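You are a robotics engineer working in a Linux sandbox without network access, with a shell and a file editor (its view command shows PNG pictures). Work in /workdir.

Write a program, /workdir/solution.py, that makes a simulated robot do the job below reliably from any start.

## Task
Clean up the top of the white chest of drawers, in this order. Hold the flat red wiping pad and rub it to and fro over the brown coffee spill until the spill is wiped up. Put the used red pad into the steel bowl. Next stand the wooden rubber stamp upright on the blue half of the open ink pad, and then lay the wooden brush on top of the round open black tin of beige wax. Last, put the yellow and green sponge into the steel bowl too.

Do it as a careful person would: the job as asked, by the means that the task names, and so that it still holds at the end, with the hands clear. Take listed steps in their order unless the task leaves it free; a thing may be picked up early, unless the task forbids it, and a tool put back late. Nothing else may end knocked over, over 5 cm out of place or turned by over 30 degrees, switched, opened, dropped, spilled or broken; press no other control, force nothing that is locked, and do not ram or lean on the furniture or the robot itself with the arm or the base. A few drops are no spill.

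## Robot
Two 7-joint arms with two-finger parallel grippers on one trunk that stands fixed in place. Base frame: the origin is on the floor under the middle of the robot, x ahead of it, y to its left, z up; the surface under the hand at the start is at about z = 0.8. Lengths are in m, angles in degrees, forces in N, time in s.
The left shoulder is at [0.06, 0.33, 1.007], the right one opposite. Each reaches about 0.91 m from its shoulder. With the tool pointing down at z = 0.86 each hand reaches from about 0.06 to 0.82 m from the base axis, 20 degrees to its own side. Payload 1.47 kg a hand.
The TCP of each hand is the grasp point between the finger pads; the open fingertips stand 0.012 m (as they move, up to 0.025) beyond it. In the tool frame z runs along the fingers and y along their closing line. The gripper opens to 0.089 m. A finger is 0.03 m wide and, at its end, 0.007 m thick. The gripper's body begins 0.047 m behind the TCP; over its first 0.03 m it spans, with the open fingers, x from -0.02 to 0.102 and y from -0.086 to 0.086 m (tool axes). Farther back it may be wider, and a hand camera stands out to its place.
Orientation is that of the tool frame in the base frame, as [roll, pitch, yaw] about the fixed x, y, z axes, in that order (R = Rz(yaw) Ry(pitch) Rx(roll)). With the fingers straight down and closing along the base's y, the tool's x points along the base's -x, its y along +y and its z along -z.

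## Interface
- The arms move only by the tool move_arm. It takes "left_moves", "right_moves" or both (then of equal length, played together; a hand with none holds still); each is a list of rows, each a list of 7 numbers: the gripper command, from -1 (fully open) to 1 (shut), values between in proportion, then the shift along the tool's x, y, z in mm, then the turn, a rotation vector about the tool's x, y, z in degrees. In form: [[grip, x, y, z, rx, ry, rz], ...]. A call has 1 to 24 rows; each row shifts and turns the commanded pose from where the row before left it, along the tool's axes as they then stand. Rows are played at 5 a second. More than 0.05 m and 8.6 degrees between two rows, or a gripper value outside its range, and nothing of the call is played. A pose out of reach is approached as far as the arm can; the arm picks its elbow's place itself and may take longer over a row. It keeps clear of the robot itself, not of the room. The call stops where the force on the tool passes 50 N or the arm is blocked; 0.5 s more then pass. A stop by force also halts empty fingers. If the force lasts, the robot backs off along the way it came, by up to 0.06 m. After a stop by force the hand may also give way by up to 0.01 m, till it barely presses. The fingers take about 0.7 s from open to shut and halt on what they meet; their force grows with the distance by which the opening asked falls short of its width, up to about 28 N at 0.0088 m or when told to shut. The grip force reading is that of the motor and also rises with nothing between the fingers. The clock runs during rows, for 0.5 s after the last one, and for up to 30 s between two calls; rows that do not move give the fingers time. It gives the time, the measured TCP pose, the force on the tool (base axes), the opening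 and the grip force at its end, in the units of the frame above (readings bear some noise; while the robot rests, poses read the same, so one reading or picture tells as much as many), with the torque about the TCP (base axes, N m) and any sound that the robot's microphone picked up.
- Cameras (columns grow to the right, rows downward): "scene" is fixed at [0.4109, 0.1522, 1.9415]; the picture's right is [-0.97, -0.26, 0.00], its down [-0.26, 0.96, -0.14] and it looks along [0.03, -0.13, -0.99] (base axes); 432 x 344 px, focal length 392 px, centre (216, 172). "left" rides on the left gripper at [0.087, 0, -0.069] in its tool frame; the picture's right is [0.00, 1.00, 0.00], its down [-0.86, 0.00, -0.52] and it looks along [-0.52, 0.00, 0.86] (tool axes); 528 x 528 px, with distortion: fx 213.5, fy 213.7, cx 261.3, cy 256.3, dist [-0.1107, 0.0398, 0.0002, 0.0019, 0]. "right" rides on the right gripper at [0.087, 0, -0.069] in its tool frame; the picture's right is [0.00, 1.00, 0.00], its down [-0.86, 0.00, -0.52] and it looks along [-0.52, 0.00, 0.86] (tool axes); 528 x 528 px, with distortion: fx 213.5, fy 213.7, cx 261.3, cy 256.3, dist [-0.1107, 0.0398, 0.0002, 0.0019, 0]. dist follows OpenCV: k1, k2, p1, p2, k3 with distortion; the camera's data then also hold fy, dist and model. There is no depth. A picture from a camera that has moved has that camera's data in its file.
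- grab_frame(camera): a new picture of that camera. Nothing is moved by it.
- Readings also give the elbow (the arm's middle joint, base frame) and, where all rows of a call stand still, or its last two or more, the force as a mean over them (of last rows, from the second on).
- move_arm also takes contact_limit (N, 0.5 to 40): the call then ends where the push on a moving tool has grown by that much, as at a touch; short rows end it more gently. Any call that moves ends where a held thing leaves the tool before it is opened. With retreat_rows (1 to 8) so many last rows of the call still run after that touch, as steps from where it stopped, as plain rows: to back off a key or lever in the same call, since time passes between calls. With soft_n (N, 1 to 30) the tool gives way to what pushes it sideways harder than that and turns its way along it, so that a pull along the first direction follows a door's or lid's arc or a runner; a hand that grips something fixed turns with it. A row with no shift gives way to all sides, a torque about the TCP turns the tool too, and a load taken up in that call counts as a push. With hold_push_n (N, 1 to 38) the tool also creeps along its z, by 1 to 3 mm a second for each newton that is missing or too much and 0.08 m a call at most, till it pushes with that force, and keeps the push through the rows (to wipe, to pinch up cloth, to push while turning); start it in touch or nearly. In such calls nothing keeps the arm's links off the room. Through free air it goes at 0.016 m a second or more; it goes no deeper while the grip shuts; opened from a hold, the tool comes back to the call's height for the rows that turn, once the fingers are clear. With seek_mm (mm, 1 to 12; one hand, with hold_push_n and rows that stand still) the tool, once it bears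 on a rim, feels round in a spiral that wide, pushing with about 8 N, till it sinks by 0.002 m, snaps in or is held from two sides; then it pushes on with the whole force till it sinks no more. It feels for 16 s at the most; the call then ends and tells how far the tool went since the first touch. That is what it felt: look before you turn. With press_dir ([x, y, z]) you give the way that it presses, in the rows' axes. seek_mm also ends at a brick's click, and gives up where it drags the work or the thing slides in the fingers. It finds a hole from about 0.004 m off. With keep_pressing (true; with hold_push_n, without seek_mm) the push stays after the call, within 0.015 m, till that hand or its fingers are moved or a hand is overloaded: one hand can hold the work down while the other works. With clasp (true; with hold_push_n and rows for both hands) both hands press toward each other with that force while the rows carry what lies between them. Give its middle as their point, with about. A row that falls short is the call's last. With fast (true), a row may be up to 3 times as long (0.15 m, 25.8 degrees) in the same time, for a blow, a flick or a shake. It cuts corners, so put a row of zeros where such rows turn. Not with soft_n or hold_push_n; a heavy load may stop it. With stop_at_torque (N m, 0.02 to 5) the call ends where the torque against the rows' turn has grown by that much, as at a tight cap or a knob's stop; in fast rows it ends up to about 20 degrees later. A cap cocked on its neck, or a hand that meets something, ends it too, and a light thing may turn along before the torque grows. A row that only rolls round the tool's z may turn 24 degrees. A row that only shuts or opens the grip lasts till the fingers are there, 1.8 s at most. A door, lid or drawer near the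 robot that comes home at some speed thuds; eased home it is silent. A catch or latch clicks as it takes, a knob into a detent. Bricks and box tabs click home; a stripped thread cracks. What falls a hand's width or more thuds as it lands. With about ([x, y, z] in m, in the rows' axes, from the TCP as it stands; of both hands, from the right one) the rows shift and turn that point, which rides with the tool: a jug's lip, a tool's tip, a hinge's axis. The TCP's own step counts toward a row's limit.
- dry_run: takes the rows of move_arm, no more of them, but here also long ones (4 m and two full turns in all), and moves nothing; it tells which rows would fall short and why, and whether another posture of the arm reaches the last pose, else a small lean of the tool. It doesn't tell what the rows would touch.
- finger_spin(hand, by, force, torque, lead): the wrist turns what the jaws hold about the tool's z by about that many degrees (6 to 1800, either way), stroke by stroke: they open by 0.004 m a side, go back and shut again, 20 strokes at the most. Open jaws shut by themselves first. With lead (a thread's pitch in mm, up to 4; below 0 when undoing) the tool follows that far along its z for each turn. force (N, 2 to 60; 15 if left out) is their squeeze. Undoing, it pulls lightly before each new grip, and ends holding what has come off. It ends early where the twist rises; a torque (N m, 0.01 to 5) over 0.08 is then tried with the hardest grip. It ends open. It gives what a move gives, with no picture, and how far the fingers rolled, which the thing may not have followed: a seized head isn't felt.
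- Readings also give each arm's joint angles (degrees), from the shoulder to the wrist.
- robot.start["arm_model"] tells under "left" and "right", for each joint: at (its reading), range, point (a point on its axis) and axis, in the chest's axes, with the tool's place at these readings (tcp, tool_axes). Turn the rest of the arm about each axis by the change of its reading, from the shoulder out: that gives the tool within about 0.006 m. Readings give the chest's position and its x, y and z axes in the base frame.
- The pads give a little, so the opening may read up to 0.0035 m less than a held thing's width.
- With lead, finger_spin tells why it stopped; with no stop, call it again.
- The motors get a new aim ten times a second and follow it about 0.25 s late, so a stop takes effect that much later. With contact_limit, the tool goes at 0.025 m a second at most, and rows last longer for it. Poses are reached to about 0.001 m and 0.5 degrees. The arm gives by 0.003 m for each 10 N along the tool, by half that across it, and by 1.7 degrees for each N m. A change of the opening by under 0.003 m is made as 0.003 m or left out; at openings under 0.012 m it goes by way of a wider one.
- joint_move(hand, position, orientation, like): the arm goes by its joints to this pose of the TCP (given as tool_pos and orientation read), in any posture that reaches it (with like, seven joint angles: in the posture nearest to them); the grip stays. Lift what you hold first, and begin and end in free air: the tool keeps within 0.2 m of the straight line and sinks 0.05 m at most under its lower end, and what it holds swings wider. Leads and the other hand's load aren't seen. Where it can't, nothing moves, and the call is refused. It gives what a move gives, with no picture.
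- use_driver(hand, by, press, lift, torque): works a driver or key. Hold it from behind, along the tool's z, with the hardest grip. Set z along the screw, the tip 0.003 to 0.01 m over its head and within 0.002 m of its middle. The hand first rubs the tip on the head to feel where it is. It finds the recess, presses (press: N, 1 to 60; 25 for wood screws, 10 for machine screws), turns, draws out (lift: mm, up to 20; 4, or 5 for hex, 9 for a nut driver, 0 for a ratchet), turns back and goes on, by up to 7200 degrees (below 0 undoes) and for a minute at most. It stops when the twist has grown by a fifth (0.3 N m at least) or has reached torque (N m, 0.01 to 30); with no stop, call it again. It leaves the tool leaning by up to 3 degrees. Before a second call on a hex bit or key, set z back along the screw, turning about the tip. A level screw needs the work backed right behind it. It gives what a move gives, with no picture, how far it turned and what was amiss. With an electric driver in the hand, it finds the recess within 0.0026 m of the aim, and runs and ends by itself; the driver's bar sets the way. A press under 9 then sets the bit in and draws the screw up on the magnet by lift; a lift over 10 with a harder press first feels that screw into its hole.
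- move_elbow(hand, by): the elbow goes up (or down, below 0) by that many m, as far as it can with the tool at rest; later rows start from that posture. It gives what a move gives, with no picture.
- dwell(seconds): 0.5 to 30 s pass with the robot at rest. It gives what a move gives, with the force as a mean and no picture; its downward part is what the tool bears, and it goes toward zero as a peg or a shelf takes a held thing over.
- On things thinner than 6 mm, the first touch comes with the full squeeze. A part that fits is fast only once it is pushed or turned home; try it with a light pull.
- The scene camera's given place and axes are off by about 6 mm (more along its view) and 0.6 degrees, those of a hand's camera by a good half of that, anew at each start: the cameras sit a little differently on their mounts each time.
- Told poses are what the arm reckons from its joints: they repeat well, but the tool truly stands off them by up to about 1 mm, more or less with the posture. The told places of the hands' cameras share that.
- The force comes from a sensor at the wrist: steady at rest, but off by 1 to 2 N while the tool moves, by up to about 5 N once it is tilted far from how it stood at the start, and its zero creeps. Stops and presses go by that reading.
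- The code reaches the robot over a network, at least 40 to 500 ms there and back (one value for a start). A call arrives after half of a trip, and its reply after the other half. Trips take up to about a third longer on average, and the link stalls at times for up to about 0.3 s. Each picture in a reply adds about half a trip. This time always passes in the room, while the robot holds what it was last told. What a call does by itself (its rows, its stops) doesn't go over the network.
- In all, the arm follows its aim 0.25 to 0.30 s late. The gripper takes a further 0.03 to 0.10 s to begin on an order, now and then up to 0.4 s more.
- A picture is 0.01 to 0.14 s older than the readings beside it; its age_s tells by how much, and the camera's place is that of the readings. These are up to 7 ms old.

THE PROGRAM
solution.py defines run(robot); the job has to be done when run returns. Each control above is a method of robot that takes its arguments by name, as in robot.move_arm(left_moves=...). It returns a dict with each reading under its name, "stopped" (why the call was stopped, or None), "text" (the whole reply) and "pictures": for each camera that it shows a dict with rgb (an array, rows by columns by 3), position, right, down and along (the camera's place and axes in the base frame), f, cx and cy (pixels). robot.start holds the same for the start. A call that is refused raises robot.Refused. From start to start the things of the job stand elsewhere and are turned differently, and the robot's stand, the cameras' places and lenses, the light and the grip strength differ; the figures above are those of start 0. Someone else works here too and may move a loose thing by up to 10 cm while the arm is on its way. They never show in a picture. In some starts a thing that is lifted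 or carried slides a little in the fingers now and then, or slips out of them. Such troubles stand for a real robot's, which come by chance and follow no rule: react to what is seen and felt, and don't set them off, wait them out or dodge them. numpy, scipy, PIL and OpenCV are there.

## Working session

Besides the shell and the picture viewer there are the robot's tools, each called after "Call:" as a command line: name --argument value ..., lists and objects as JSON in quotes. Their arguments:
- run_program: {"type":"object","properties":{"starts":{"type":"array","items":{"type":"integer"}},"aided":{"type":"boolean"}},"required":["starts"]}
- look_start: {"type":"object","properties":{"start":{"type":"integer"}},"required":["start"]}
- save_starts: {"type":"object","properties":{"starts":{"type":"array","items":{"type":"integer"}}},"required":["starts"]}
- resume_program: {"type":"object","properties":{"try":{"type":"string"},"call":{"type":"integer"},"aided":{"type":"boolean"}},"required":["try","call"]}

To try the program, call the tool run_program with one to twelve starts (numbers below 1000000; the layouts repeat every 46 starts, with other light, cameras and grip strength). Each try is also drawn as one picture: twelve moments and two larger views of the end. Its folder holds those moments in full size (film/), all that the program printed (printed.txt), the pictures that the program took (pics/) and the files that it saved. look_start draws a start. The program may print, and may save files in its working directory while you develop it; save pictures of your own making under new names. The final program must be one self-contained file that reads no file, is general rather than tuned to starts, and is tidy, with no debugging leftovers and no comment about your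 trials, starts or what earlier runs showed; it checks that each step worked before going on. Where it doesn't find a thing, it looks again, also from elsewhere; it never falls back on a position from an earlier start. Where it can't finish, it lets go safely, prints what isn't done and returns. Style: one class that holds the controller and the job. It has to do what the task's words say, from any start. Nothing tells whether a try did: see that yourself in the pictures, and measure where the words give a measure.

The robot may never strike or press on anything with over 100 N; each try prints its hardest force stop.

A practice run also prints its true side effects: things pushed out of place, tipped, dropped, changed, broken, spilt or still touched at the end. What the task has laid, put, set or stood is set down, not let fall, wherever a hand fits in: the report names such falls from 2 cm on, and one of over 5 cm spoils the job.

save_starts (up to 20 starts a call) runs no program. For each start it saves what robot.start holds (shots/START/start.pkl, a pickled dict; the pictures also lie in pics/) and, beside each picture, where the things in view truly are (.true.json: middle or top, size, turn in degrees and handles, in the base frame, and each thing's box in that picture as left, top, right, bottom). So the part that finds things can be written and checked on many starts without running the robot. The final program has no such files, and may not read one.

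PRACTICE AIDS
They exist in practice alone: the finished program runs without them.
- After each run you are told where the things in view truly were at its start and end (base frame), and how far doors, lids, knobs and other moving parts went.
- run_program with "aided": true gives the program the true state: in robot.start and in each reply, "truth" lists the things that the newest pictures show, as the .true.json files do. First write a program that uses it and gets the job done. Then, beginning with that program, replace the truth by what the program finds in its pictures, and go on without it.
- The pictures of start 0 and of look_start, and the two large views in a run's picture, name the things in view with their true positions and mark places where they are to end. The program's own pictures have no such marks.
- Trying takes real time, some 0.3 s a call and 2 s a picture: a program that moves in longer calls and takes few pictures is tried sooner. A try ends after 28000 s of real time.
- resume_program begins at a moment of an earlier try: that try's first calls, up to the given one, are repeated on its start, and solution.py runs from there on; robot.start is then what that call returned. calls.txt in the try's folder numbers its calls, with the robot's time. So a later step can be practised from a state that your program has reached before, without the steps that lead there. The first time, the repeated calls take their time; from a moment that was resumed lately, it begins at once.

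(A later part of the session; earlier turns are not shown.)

View /workdir/view/m.png

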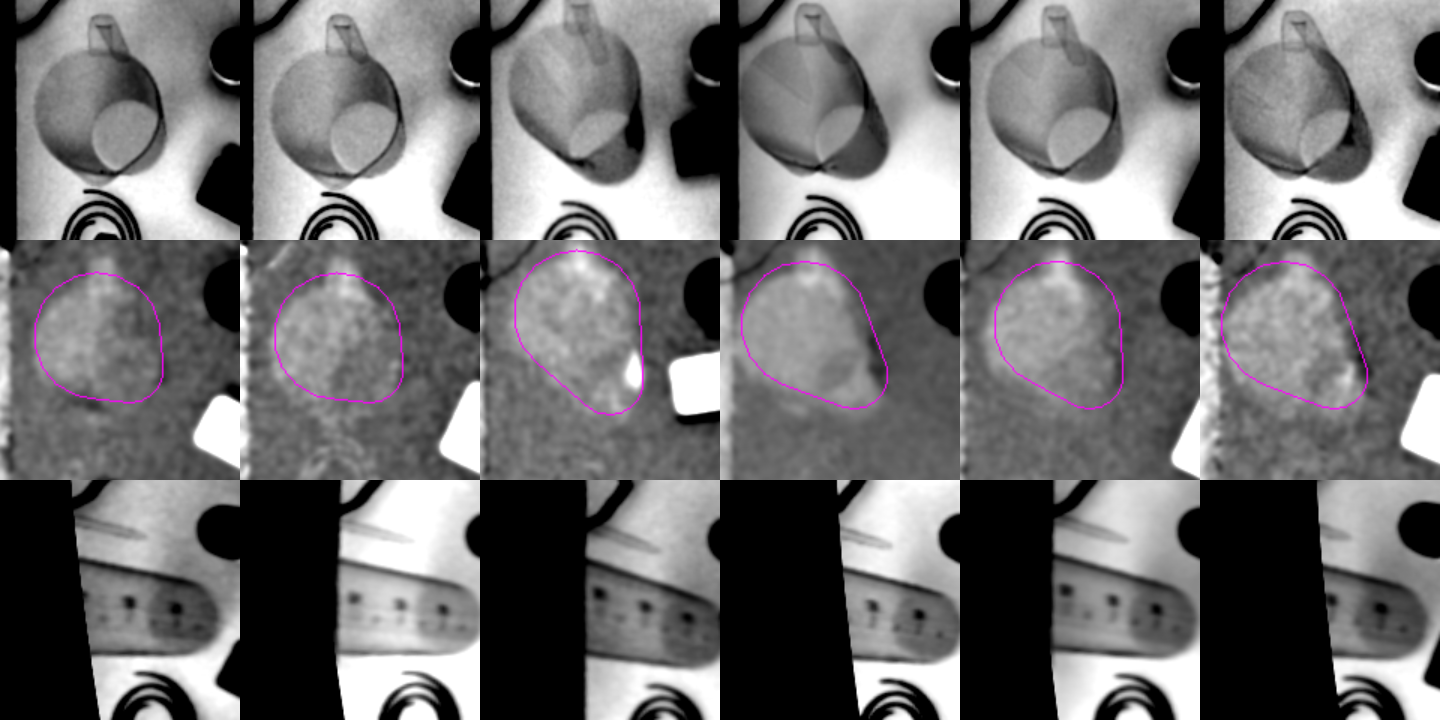

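```bash
cd /workdir; cat src/a_geom.py src/b_vision.py
```

```text
"""Clean up the top of the chest of drawers.

The spill is wiped up with the red pad, the pad goes into the bowl, the stamp onto the ink
pad, the brush onto the wax tin and the sponge into the bowl.

Things are found by fitting their outlines to colour masks of the hand cameras' pictures,
mapped onto the plane of the top. Grasps and ways are chosen with a model of the arms and of
the room. A pose is (x, y, z, yaw, tilt, roll): with all angles 0 the fingers point down and
the camera is on the far side; tilt leans the fingertips toward the camera's side.
"""
import functools
import heapq
import itertools
import math
from collections import Counter
from contextlib import contextmanager, suppress
from types import SimpleNamespace as Record

import cv2
import numpy as np
from scipy.spatial.transform import Rotation

TOP = 0.8  # height of the chest's top
DEPTH, WIDTH = 0.49, 1.04  # its size
WALL_GAP = 0.02  # from its back edge to the wall
SHELF_DEPTH, SHELF_HEIGHT = 0.30, 1.39  # the shelf on that wall
SIDES = {"left": 1, "right": -1}
OPEN = 0.0887  # widest gap of the fingers
UP = np.array([0.0, 0.0, 1.0])

CELL = 0.002  # grid on the plane of the top that pictures are mapped onto
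ORIGIN = np.array([0.10, -0.76])
GRID = np.stack(np.mgrid[:480, :800], -1) * CELL + ORIGIN


# ---------------------------------------------------------------- geometry

def frames(angles):
    """Tool axes for (yaw, tilt, roll)."""
    angles = np.asarray(angles, float)
    turn = Rotation.from_euler("ZYX", angles.reshape(-1, 3) * [1, -1, 1], degrees=True)
    return (turn.as_matrix() * [1, -1, -1]).reshape(angles.shape[:-1] + (3, 3))


def angles_of(axes):
    """(yaw, tilt, roll) for tool axes."""
    turn = Rotation.from_matrix(axes.reshape(-1, 3, 3) * [1, -1, -1])
    return (turn.as_euler("ZYX", degrees=True) * [1, -1, 1]).reshape(axes.shape[:-2] + (3,))


def attitudes(yaw, pitch=0, roll=0):
    """The axes of a thing, for arrays of angles."""
    angles = np.stack(np.broadcast_arrays(yaw, pitch, roll), -1)
    return Rotation.from_euler("ZYX", angles, degrees=True).as_matrix()


def spin(yaw):
    """Rotation about the vertical."""
    c, s = math.cos(math.radians(yaw)), math.sin(math.radians(yaw))
    return np.array([[c, -s, 0], [s, c, 0], [0, 0, 1.0]])


def heading(yaw):
    """Level unit vectors in these directions."""
    yaw = np.radians(yaw)
    return np.stack([np.cos(yaw), np.sin(yaw), np.zeros_like(yaw)], -1)


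def bearing(vector):
    return np.degrees(np.arctan2(vector[..., 1], vector[..., 0]))


def wrap(angle, period=360):
    return (angle + period / 2) % period - period / 2


def norm(vector):
    return np.linalg.norm(vector, axis=-1)


def combinations(*choices):
    """One array for each list of choices, together running through all combinations."""
    return [grid.ravel() for grid in np.meshgrid(*choices, indexing="ij")]


def shifted(pose, shift):
    return pose + np.concatenate([shift, np.zeros_like(shift)], -1)


def lifted(pose, rise):
    """The pose backed off by this height, between straight up and along the fingers."""
    back = heading(pose[..., 3]) * np.tan(np.radians(pose[..., 4:5].clip(0) / 2))
    return shifted(pose, (UP - back) * np.asarray(rise)[..., None])


def mirrored(pose, hand):
    """A pose of the left hand, for either hand."""
    return pose * [1, SIDES[hand], 1, SIDES[hand], 1, SIDES[hand]]


def between(a, b, steps):
    """Evenly spaced poses after a, up to b."""
    part = np.linspace(0, 1, steps + 1)[1:, None]
    return a[..., None, :] + (b - a)[..., None, :] * part


def alike(a, b):
    """Whether two poses differ by little."""
    return norm(a[:3] - b[:3]) < 0.02 and np.abs(wrap(a[3:] - b[3:])).max() < 20


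def crowded(room):
    """A cost for the lack of room."""
    return np.where(room < 0.005, np.inf, 3 * (1 - room / 0.024).clip(0) ** 2)


def cheapest(costs, surcharge):
    """Pairs of total cost and index, the lowest first; surcharges are worked out only as needed."""
    order, heap = np.argsort(costs)[:np.isfinite(costs).sum()], []
    for first in range(0, len(order), 300):
        some = order[first:first + 300]
        while heap and heap[0][0] <= costs[some[0]]:
            yield heapq.heappop(heap)
        for total, i in zip(costs[some] + surcharge(some), some):
            if total < np.inf:
                heapq.heappush(heap, (total, i))
    yield from sorted(heap)


def carried(poses, points):
    """Points given in the tool frame, at these poses."""
    return points @ np.swapaxes(frames(poses[..., 3:]), -1, -2) + poses[..., None, :3]


# ---------------------------------------------------------------- the things

def block(length, width, low, high, y=0.0):
    return np.stack(combinations([-length / 2, length / 2], [y - width / 2, y + width / 2], [low, high]), -1)


def lathe(*rings):
    """Corners of a round body, from its (radius, height) profile."""
    return np.concatenate([heading(np.arange(0, 360, 20.0)) * r + UP * z for r, z in rings])


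# Convex parts; the origin is under the middle of a thing and x runs along it.
SHAPES = {
    "pad": [block(0.15, 0.10, 0, 0.009)],
    "stamp": [block(0.062, 0.032, 0, 0.02), lathe((0.008, 0.02), (0.008, 0.04)),
              lathe((0.008, 0.038), (0.016, 0.06), (0.014, 0.07), (0.006, 0.078))],
    "brush": [block(0.12, 0.036, 0, 0.036)],
    "sponge": [block(0.09, 0.06, 0, 0.032)],
    "ink pad": [block(0.11, 0.072, 0, 0.014), block(0.11, 0.072, 0, 0.007, y=0.073)],
    "tin": [lathe((0.038, 0), (0.038, 0.018))],
    "bowl": [lathe((0.068, 0), (0.113, 0.096))],
    "bottle": [lathe((0.04, 0), (0.04, 0.15)), lathe((0.055, 0.15), (0.055, 0.225))],
    "timer": [lathe((0.033, 0), (0.033, 0.062))],
    "jug": [lathe((0.048, 0), (0.064, 0.145))],
    "card": [block(0.10, 0.06, 0, 0.002)],
}
WOOD = [block(0.058, 0.026, 0.008, 0.016), lathe((0.006, 0.016), (0.006, 0.041)),
        lathe((0.006, 0.041), (0.012, 0.052), (0.014, 0.064), (0.008, 0.074))]
BRISTLES = block(0.108, 0.03, 0.006, 0.034)
FELT = block(0.10, 0.062, 0.010, 0.014)
WAX = lathe((0.0355, 0.016))
KNOB = 0.061  # height of the middle of the stamp's knob
RIM_RADIUS, RIM_HEIGHT = 0.107, 0.095

# Hue, saturation and value ranges, with the white of the top as value 1.
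COLOURS = {
    "red": [((-14, 12), (0.40, 1), (0.12, 2))],
    "blue": [((212, 250), (0.40, 1), (0.2, 2))],
    "beige": [((36, 46), (0.31, 0.54), (0.5, 2))],
    "wood": [((19, 36), (0.27, 0.66), (0.25, 2))],
    "bristle": [((33, 58), (0.11, 0.50), (0.07, 0.5)), ((33, 58), (0.11, 0.31), (0.5, 0.82))],
    "green": [((95, 160), (0.20, 1), (0.15, 1))],
    "sponge": [((95, 160), (0.14, 1), (0.15, 1)), ((43, 95), (0.42, 1), (0.2, 2))],
    "yellow": [((43, 70), (0.42, 1), (0.2, 2))],
    "brown": [((14, 36), (0.45, 1), (0.25, 1.2))],
    "stained": [((14, 42), (0.16, 1), (0.25, 1.5))],
    "pad in bowl": [((-25, 16), (0.17, 1), (0.08, 2))],
    "sponge in bowl": [((90, 175), (0.10, 1), (0.06, 0.6)), ((36, 70), (0.32, 1), (0.1, 2))],
}
LOOK_ALIKES = {"red": ["timer"], "wood": ["bottle"], "green": ["bottle"], "beige": ["sponge"],
               "sponge": ["bottle", "card"]}


def resting(colour, parts, axis=(0, 0, 0), lift=0.0, period=180, doubt=0.0):
    """One way for a thing to rest: how it is tipped, and which parts show which colour."""
    tip = Rotation.from_rotvec(axis, degrees=True).as_matrix()
    return Record(colour=colour, parts=parts, tip=tip, lift=lift, period=period, doubt=doubt)


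RESTS = {
    "pad": [resting("red", SHAPES["pad"])],
    "ink pad": [resting("blue", [FELT])],
    "tin": [resting("beige", [WAX], period=0)],
    "brush": [resting("bristle", [BRISTLES])],
    "stamp": [resting("wood", WOOD),
              resting("wood", WOOD, (90, 0, 0), 0.016, 360, 0.03),
              resting("wood", WOOD, (0, 90, 0), 0.031, 360, 0.06),
              resting("wood", WOOD, (0, 110, 0), 0.036, 360, 0.06)],
    "sponge": [resting("green", [block(0.088, 0.058, 0.025, 0.032)]),
               resting("sponge", SHAPES["sponge"], doubt=0.3),
               resting("sponge", SHAPES["sponge"], (90, 0, 0), 0.03, doubt=0.35)],
    "bottle": [resting("green", [lathe((0.03, 0), (0.032, 0.1), (0.014, 0.16))], period=0),
               resting("green", [lathe((0.034, 0), (0.037, 0.09), (0.014, 0.16))], (0, 80, 0), 0.03, 360, 0.1)],
    "timer": [resting("red", [lathe((0.029, 0.04), (0.027, 0.056))], period=0)],
    "jug": [resting("glass", [lathe((0.045, 0), (0.058, 0.145))], period=0)],
    "card": [resting("yellow", SHAPES["card"])],
}

# Finger gaps: round a thing, asked for to grip it, read while it is held, and to let it go.
GRIPS = {
    "pad": Record(open=0.078, shut=0.0, held=(0.003, 0.03), release=OPEN),
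    "stamp": Record(open=0.064, shut=0.0, held=(0.022, 0.038), release=0.056),
    "brush": Record(open=0.064, shut=0.0, held=(0.028, 0.046), release=0.05),
    "sponge": Record(open=OPEN, shut=0.034, held=(0.02, 0.06), release=0.08),
}

# The pad is held by a fold at one end; its other half is a flap beside the fingers. Along
# the closing line from the TCP toward the flap: what lies on the top, and what wipes.
PAD_SPAN, PAD_HALF = (-0.025, 0.092), 0.053
WIPE_SPAN, WIPE_HALF = (0.004, 0.064), 0.044
PAD_HANG = 0.108  # how far the flap hangs below the TCP
HANGING_PAD = block(0.04, 0.1, -PAD_HANG, 0.0)
WIPE_HEIGHT = 0.03  # of the TCP over the top while it wipes
SPECK = 0.00004  # an area too small to tell from the grain of a picture


def placed(thing, parts=None):
    """The corners of a thing's parts in the base frame."""
    return [part @ thing.axes.T + thing.at for part in parts or SHAPES[thing.name]]


def prism(corners):
    """An upright box or cylinder round these corners."""
    flat = corners[:, :2].astype(np.float32)
    middle, size, yaw = cv2.minAreaRect(flat)
    centre, radius = cv2.minEnclosingCircle(flat)
    box = Record(at=np.array(middle), yaw=yaw, half=np.array(size) / 2, radius=0.0,
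                 bottom=corners[:, 2].min(), top=corners[:, 2].max())
    if math.pi * radius ** 2 < size[0] * size[1]:
        box.at, box.half, box.radius = np.array(centre), np.zeros(2), radius
    return box


def beside(box, points):
    """Level distance of points from a prism; below 0 inside it."""
    local = np.abs((points[..., :2] - box.at) @ spin(box.yaw)[:2, :2]) - box.half
    u, v = local[..., 0], local[..., 1]
    return np.hypot(u.clip(0), v.clip(0)) + np.maximum(u, v).clip(None, 0) - box.radius


# ---------------------------------------------------------------- the arms

def arm_model(start, hand):
    given = start["arm_model"][hand]
    chest = np.array(start["chest position"])
    axis = np.array(given["axis"]) / norm(np.array(given["axis"]))[:, None]
    return Record(zero=np.radians(given["at"]), limits=np.radians(given["range"]), axis=axis,
                  cross=np.array([np.cross(np.eye(3), a) for a in axis]),
                  point=np.array(given["point"]) + chest, tcp=np.array(given["tcp"]) + chest,
                  tool=np.array(given["tool_axes"]).T, shoulder=np.array(given["point"][0]) + chest)


def forward(arm, joints):
    """TCP, tool axes, and a point and the axis of each joint, for rows of joint angles."""
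    turn = (joints - arm.zero)[..., None, None]
    steps = np.eye(3) + np.sin(turn) * arm.cross + (1 - np.cos(turn)) * (arm.cross @ arm.cross)
    axes, shift = np.broadcast_to(np.eye(3), (len(joints), 3, 3)), 0.0
    points, lines = np.empty((2, len(joints), 7, 3))
    for i in range(7):
        points[:, i], lines[:, i] = axes @ arm.point[i] + shift, axes @ arm.axis[i]
        axes = axes @ steps[:, i]
        shift = points[:, i] - axes @ arm.point[i]
    return axes @ arm.tcp + shift, axes @ arm.tool, points, lines


def inverse(arm, joints, poses, rounds, ease=0.0):
    """Damped least squares toward the poses; ease untwists the arm as far as they allow."""
    wanted = frames(poses[:, 3:])
    for _ in range(rounds):
        tcp, axes, points, lines = forward(arm, joints)
        turn = Rotation.from_matrix(wanted @ axes.transpose(0, 2, 1)).as_rotvec()
        error = np.c_[poses[:, :3] - tcp, 0.3 * turn]
        miss = norm(error)
        error *= np.minimum(1, 0.1 / (miss + 1e-9))[:, None]
        slope = np.concatenate([np.cross(lines, tcp[:, None] - points), 0.3 * lines], 2)
        free = -ease * joints * [0, 0, 1, 0, 0.5, 0, 0]
        error -= (free[:, None] @ slope)[:, 0]
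        gain = np.linalg.solve(slope.transpose(0, 2, 1) @ slope + 1e-4 * np.eye(6), error[..., None])
        joints = (joints + free + (slope @ gain)[..., 0]).clip(*arm.limits.T)
    return joints, miss


def easy_posture(arm, pose):
    """The posture with the elbow up and the wrist untwisted that reaches a pose."""
    sense, out = arm.axis[0, 2], bearing(pose[:3] - arm.shoulder)
    joints = np.radians([[sense * out, 10, 0, 100, 0, 80, -sense * wrap(pose[3] - out)]])
    joints, _ = inverse(arm, joints, pose[None], 40, ease=0.2)
    return inverse(arm, joints, pose[None], 5)[0][0]


def follow(arm, joints, ways):
    """The postures that the arm takes along each way, and whether it keeps up with the way."""
    joints = np.tile(joints, (len(ways), 1))
    postures, sound = [], np.ones(len(ways), bool)
    for poses in ways.transpose(1, 0, 2):
        after, miss = inverse(arm, joints, poses, 3)
        sound &= (miss < 0.002) & (np.abs(after - joints).max(1) < 0.6)
        joints = after
        postures.append(joints)
    slack = np.minimum(joints - arm.limits[:, 0], arm.limits[:, 1] - joints).min(1)
    return np.stack(postures, 1), sound & (slack > 0.1)


def stretch(arm, poses):
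    """The least distance from shoulder to wrist that these poses need; the arm has 0.648 m."""
    along = frames(poses[..., 3:])[..., 2]
    span = poses[..., :3] - 0.247 * along - arm.shoulder
    axial = (span * along).sum(-1)
    return np.hypot(np.sqrt(norm(span) ** 2 - axial ** 2) - 0.076, axial)


def finger_reach(gap):
    """How far the fingertips stand beyond the TCP; they swing forward as they close."""
    return math.sqrt(0.055 ** 2 - (gap / 2 - 0.0088) ** 2) - 0.030


def rod(a, b, radius):
    """Balls (x, y, z, radius) in a row."""
    count = 1 + math.ceil(norm(np.subtract(b, a)) / max(1.5 * radius, 0.011))
    return np.c_[np.linspace(a, b, count), np.full(count, radius)]


def packed(corners, radius):
    """Balls that fill the box round these corners."""
    low, high = corners.min(0), corners.max(0)
    inset = np.minimum(radius, (high - low) / 2)
    rows = [np.linspace(a, b, 1 + math.ceil((b - a) / (2.2 * radius))) for a, b in zip(low + inset, high - inset)]
    return np.stack(combinations(*rows, [1.25 * radius]), -1)


def hand_balls(gap):
    """The gripper with its camera and the wrist, as balls in the tool frame."""
    inner, tip = gap / 2, finger_reach(gap)
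    knuckle = 0.042 + 0.75 * inner
    half = [rod((x, inner + 0.004, tip - 0.004), (x, inner + 0.009, tip - 0.048), 0.004) for x in (-0.011, 0, 0.011)]
    for x in (-0.008, 0.008):
        half += [rod((x, inner + 0.012, tip - 0.054), (x, knuckle, tip - 0.068), 0.01),
                 rod((x, knuckle - 0.012, tip - 0.08), (x, 0.045, -0.085), 0.01),
                 rod((2 * x, 0.006, -0.051), (2 * x, 0.044, -0.051), 0.008)]
    half = np.concatenate(half)
    return np.concatenate([
        half, half * [1, -1, 1, 1],
        rod((0, -0.026, -0.074), (0, 0.026, -0.074), 0.028), rod((0, -0.018, -0.11), (0, 0.018, -0.11), 0.037),
        rod((0, 0, -0.16), (0, 0, -0.25), 0.05), rod((-0.043, 0, -0.087), (-0.043, 0, -0.105), 0.018),
        rod((0.094, 0, -0.064), (0.094, 0, -0.086), 0.019), rod((0.045, 0, -0.117), (0.075, 0, -0.103), 0.01)])


CAMERA = np.array([0.087, 0, -0.069])
HAND_BULK = np.array([[0, 0, -0.04, 0.09], [0.08, 0, -0.08, 0.045], [0, 0, -0.14, 0.06], [0, 0, -0.23, 0.06]])
LINK_RADII = np.array([0.07] * 4 + [0.06] * 5 + [0.07] * 2 + [0.05])


def arm_balls(arm, joints, tool_balls):
    """Centres and radii of balls that cover the arm and its tool, for rows of joint angles."""
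    tcp, axes, points, lines = forward(arm, joints)
    shoulder, elbow, wrist, forearm = points[:, 0], points[:, 3], points[:, 4], lines[:, 4]
    crook = wrist + forearm * ((elbow - wrist) * forearm).sum(1, keepdims=True)
    links = [between(shoulder, elbow, 4), between(crook, wrist, 7), between(wrist, tcp - 0.247 * axes[..., 2], 2)[:, :1]]
    tool = tool_balls[:, :3] @ axes.transpose(0, 2, 1) + tcp[:, None]
    return np.concatenate(links + [tool], 1), np.r_[LINK_RADII, tool_balls[:, 3]]


def unhidden(eye, points, centres, radii):
    """Which points the eye sees past these balls."""
    toward, rays = centres - eye, points - eye
    far = norm(toward)
    apart = (far > radii + 0.015) & (centres[:, 2] + radii > points[..., 2].min())
    cones = np.sqrt(1 - (radii[apart] / far[apart]) ** 2)
    cosines = (rays / norm(rays)[..., None]).astype(np.float32) @ (toward[apart] / far[apart, None]).T.astype(np.float32)
    return (cosines < cones).all(-1)


# ---------------------------------------------------------------- pictures

def pixels(picture, points):
    """Where points appear in a picture; far outside it if they are behind the camera."""
    offset = points - picture["position"]
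    depth = offset @ picture["along"]
    x, y = (offset @ picture[axis] / np.maximum(depth, 1e-3) for axis in ("right", "down"))
    k1, k2, p1, p2, k3 = picture.get("dist", np.zeros(5))
    square = np.minimum(x * x + y * y, 100)
    gain = 1 + square * (k1 + square * (k2 + square * k3))
    u = picture["cx"] + picture["f"] * (x * gain + 2 * p1 * x * y + p2 * (square + 2 * x * x))
    v = picture["cy"] + picture.get("fy", picture["f"]) * (y * gain + p1 * (square + 2 * y * y) + 2 * p2 * x * y)
    return np.where(depth > 1e-3, u, -1e4), v


def in_frame(picture, u, v):
    rows, columns = picture["rgb"].shape[:2]
    return (u > 1) & (u < columns - 2) & (v > 1) & (v < rows - 2)


def on_top(flat, height=0.0):
    return np.concatenate([flat, np.full_like(flat[..., :1], TOP + height)], -1)


def grown(mask, distance):
    """The mask widened by a distance, or narrowed by one below 0."""
    size = 2 * round(abs(distance) / CELL) + 1
    disc = cv2.getStructuringElement(cv2.MORPH_ELLIPSE, (size, size))
    return (cv2.dilate if distance > 0 else cv2.erode)(mask.astype(np.uint8), disc) > 0


def make_view(picture, centres, radii, top):
    """A picture mapped onto the grid and balanced so that the top is white.

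    The balls are what of the robot may hide the top; top marks the cells that belong to it.
    """
    eye = np.array(picture["position"])
    u, v = pixels(picture, on_top(GRID))
    rgb = cv2.GaussianBlur(picture["rgb"].astype(np.float32), (0, 0), 0.7)
    rgb = cv2.remap(rgb, u.astype(np.float32), v.astype(np.float32), cv2.INTER_LINEAR)
    clear = unhidden(eye, on_top(GRID[2::4, 2::4]), centres, radii + 0.003)
    seen = in_frame(picture, u, v) & clear.repeat(4, 0).repeat(4, 1)
    sample = rgb[::3, ::3][(seen & top)[::3, ::3]]
    if len(sample) < 300:
        sample = picture["rgb"][::4, ::4].reshape(-1, 3).astype(np.float32)
    light = sample.sum(1) + 1
    bright = sample[light >= np.percentile(light, 40)]
    rgb /= np.median(bright, 0) + 1e-3
    hue, saturation, value = cv2.split(cv2.cvtColor(rgb, cv2.COLOR_RGB2HSV))
    return Record(eye=eye, rgb=rgb, seen=seen, hsv=(wrap(hue - 120) + 120, saturation, value), masks={})


def coloured(view, colour):
    """The cells of a view that show a colour; clear glass is only a faint lack of red."""
    if colour not in view.masks:
        if colour == "glass":
            red, green, _ = cv2.split(cv2.GaussianBlur(view.rgb, (0, 0), 2))
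            mask = (green > 1.009 * red) & (green < 1.09 * red) & (green > 0.55)
        else:
            mask = np.any([np.all([(a >= low) & (a <= high) for a, (low, high) in zip(view.hsv, ranges)], 0)
                           for ranges in COLOURS[colour]], 0)
        view.masks[colour] = mask & view.seen
    return view.masks[colour]


def cast(view, points):
    """The grid cells in front of which points appear in a view, as (row, column)."""
    scale = (view.eye[2] - TOP) / np.maximum(view.eye[2] - points[..., 2:], 0.02)
    return (view.eye[:2] + (points[..., :2] - view.eye[:2]) * scale - ORIGIN) / CELL


def outline(view, parts, window=(slice(0, GRID.shape[0]), slice(0, GRID.shape[1]))):
    """The cells of a window that convex parts cover in a view."""
    rows, columns = window
    mask = np.zeros((rows.stop - rows.start, columns.stop - columns.start), np.uint8)
    for part in parts:
        corners = (cast(view, part) - (rows.start, columns.start))[:, ::-1]
        cv2.fillConvexPoly(mask, cv2.convexHull((corners * 16).astype(np.int32)), 1, shift=4)
    return mask


def precision(view, spot):
    """How finely a view places what lies at a spot: the nearer and the steeper, the better."""
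    offset = view.eye - on_top(spot[:2])
    return offset[2] / (offset @ offset)


def sureness(thing, views, shares):
    """How well views fix a thing's place, given the share of it that each shows."""
    return sum(share ** 2 * precision(view, thing.at) for view, share in zip(views, shares))


def window_round(cells, margin):
    low = (cells.min(0) - margin / CELL).clip(0, np.subtract(GRID.shape[:2], 1)).astype(int)
    high = (cells.max(0) + margin / CELL).clip(low + 1, GRID.shape[:2]).astype(int)
    return slice(low[0], high[0]), slice(low[1], high[1])


def posed(name, rest, x, y, yaw, floor):
    return Record(name=name, rest=rest, yaw=yaw, floor=floor, axes=spin(yaw) @ rest.tip,
                  at=np.array([x, y, TOP + floor + rest.lift]), sure=0.0)


def fit(name, rest, views, evidence, middle, floor):
    """The pose near a middle whose outline best matches the evidence (+1 for, -1 against).

    Its quality is the share of the outline that has the colour, less that of a band round it.
    """
    corners = np.concatenate(rest.parts) @ rest.tip.T
    centre = (corners.min(0) + corners.max(0)) / 2
    radius = norm((corners - centre)[:, :2]).max()
    bounds = block(2 * radius, 2 * radius, 0, corners[:, 2].max() + rest.lift) + on_top(middle, floor)
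    windows = [window_round(cast(view, bounds), 0.04) for view in views]
    weights = [precision(view, middle) ** 2 for view in views]

    def thing_at(guess):
        return posed(name, rest, *(guess[:2] - (spin(guess[2]) @ centre)[:2]), guess[2], floor)

    def masks(guess):
        parts = placed(thing_at(guess), rest.parts)
        return [outline(view, parts, window) for view, window in zip(views, windows)]

    def total(found, maps):
        return sum(w * float((m * e[window]).sum()) for w, m, e, window in zip(weights, found, maps, windows))

    def score(guess):
        return total(masks(guess), evidence)

    best = max((np.r_[middle, yaw] for yaw in range(0, max(rest.period, 1), 20)), key=score)
    high = score(best)
    for size in (8, 4, 2, 1, 0.5):
        steps = np.diag([0.001, 0.001, 1.5])[:3 if rest.period else 2] * size
        for _ in range(6):
            value, guess = max(((score(g), g) for g in best + np.r_[steps, -steps]), key=lambda pair: pair[0])
            if value <= high:
                break
            high, best = value, guess
    inside = masks(best)
    band = [grown(mask, 0.014) & ~grown(mask, 0.005) for mask in inside]
    known = [e != 0 for e in evidence]
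    shares = [float((m * k[w]).sum()) / max(m.sum(), 1) for m, k, w in zip(inside, known, windows)]
    thing = thing_at(best)
    thing.shown, thing.sure = max(shares), sureness(thing, views, shares)
    thing.quality = (total(inside, [e > 0 for e in evidence]) / (total(inside, known) + 1) - rest.doubt
                     - 1.5 * total(band, [e > 0.5 for e in evidence]) / (total(band, known) + 1))
    return thing


def blobs(mask, least):
    """The connected patches of a mask with at least this area, the largest first."""
    count, labels, stats, _ = cv2.connectedComponentsWithStats(mask.astype(np.uint8))
    order = 1 + np.argsort(-stats[1:count, cv2.CC_STAT_AREA])
    return [labels == i for i in order if stats[i, cv2.CC_STAT_AREA] * CELL ** 2 >= least]


def slopes(view):
    """The change of log brightness along x and y, 0 where the view sees nothing."""
    level = cv2.GaussianBlur(np.log(view.rgb.mean(2) + 0.05), (0, 0), 0.8)
    sound = grown(view.seen, -0.006)
    return [change * sound for change in np.gradient(level)], sound


def find_top(views):
    """The x of the front edge and the y of the right edge of the chest's top.

    They are where two straight edges lie the size of the top apart, with plain white between.
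    """
    edges = []
    for axis, size, across in ((0, DEPTH, (-0.3, 0.4)), (1, WIDTH, (0.36, 0.7))):
        line, other = GRID[:, 0, 0] if axis == 0 else GRID[0, :, 1], GRID[..., 1 - axis]
        edge, white, known = np.zeros((3, len(line)))
        for view in views:
            change, sound = slopes(view)
            usable = sound & (other > across[0]) & (other < across[1])
            edge += np.abs((change[axis].clip(-0.04, 0.04) * usable).sum(1 - axis))
            white += (usable & (view.hsv[1] < 0.07) & (np.abs(view.hsv[2] - 1) < 0.2)).sum(1 - axis)
            known += usable.sum(1 - axis)
        span = round(size / CELL)
        plain = np.convolve(white / (known + 1), np.ones(span) / span, "valid")[:-1]
        edges.append(float(line[np.argmax(np.sqrt(edge[:-span] * edge[span:]) * plain ** 4)]))
    return edges


def find_bowl(views, doubt):
    """The bowl, from the ring of edges that its rim shows, or None; doubt counts against each place."""
    reach = round(0.125 / CELL)
    x, y = np.mgrid[-reach:reach + 1, -reach:reach + 1] * CELL
    ring = np.exp(-((np.hypot(x, y) - RIM_RADIUS) / 0.006) ** 2)
    ring /= ring.sum()
    twice = 2 * np.arctan2(y, x)
    match, known = np.zeros(GRID.shape[:2], np.float32), []
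    for view in views:
        (dx, dy), sound = slopes(view)
        square = dx * dx + dy * dy + 0.025 ** 2
        cells = cast(view, on_top(GRID, RIM_HEIGHT)).astype(np.float32)
        layers = np.stack([(dx * dx - dy * dy) / square, 2 * dx * dy / square, sound], -1).astype(np.float32)
        layers = cv2.split(cv2.remap(layers, cells[..., 1], cells[..., 0], cv2.INTER_LINEAR))
        for layer, kernel in zip(layers, (np.cos(twice), np.sin(twice))):
            match += cv2.filter2D(layer, -1, ring * kernel, borderType=cv2.BORDER_CONSTANT)
        known.append(cv2.filter2D(layers[2], -1, ring, borderType=cv2.BORDER_CONSTANT))
    quality = match / (sum(known) + 0.3) - doubt
    best = np.unravel_index(np.argmax(quality), quality.shape)
    bowl = posed("bowl", resting(None, SHAPES["bowl"]), *GRID[best], 0.0, 0.0)
    bowl.quality, bowl.sure = quality[best], sureness(bowl, views, [share[best] for share in known])
    return bowl if bowl.quality > 0.23 else None


def lid_brightness(ink_pad, views):
    """How bright the views are where this pose of the ink pad puts its black lid."""
    values = [view.hsv[2][(outline(view, placed(ink_pad)[1:]) > 0) & view.seen] for view in views]
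    return np.concatenate(values + [np.full(50, 0.6)]).mean()
```

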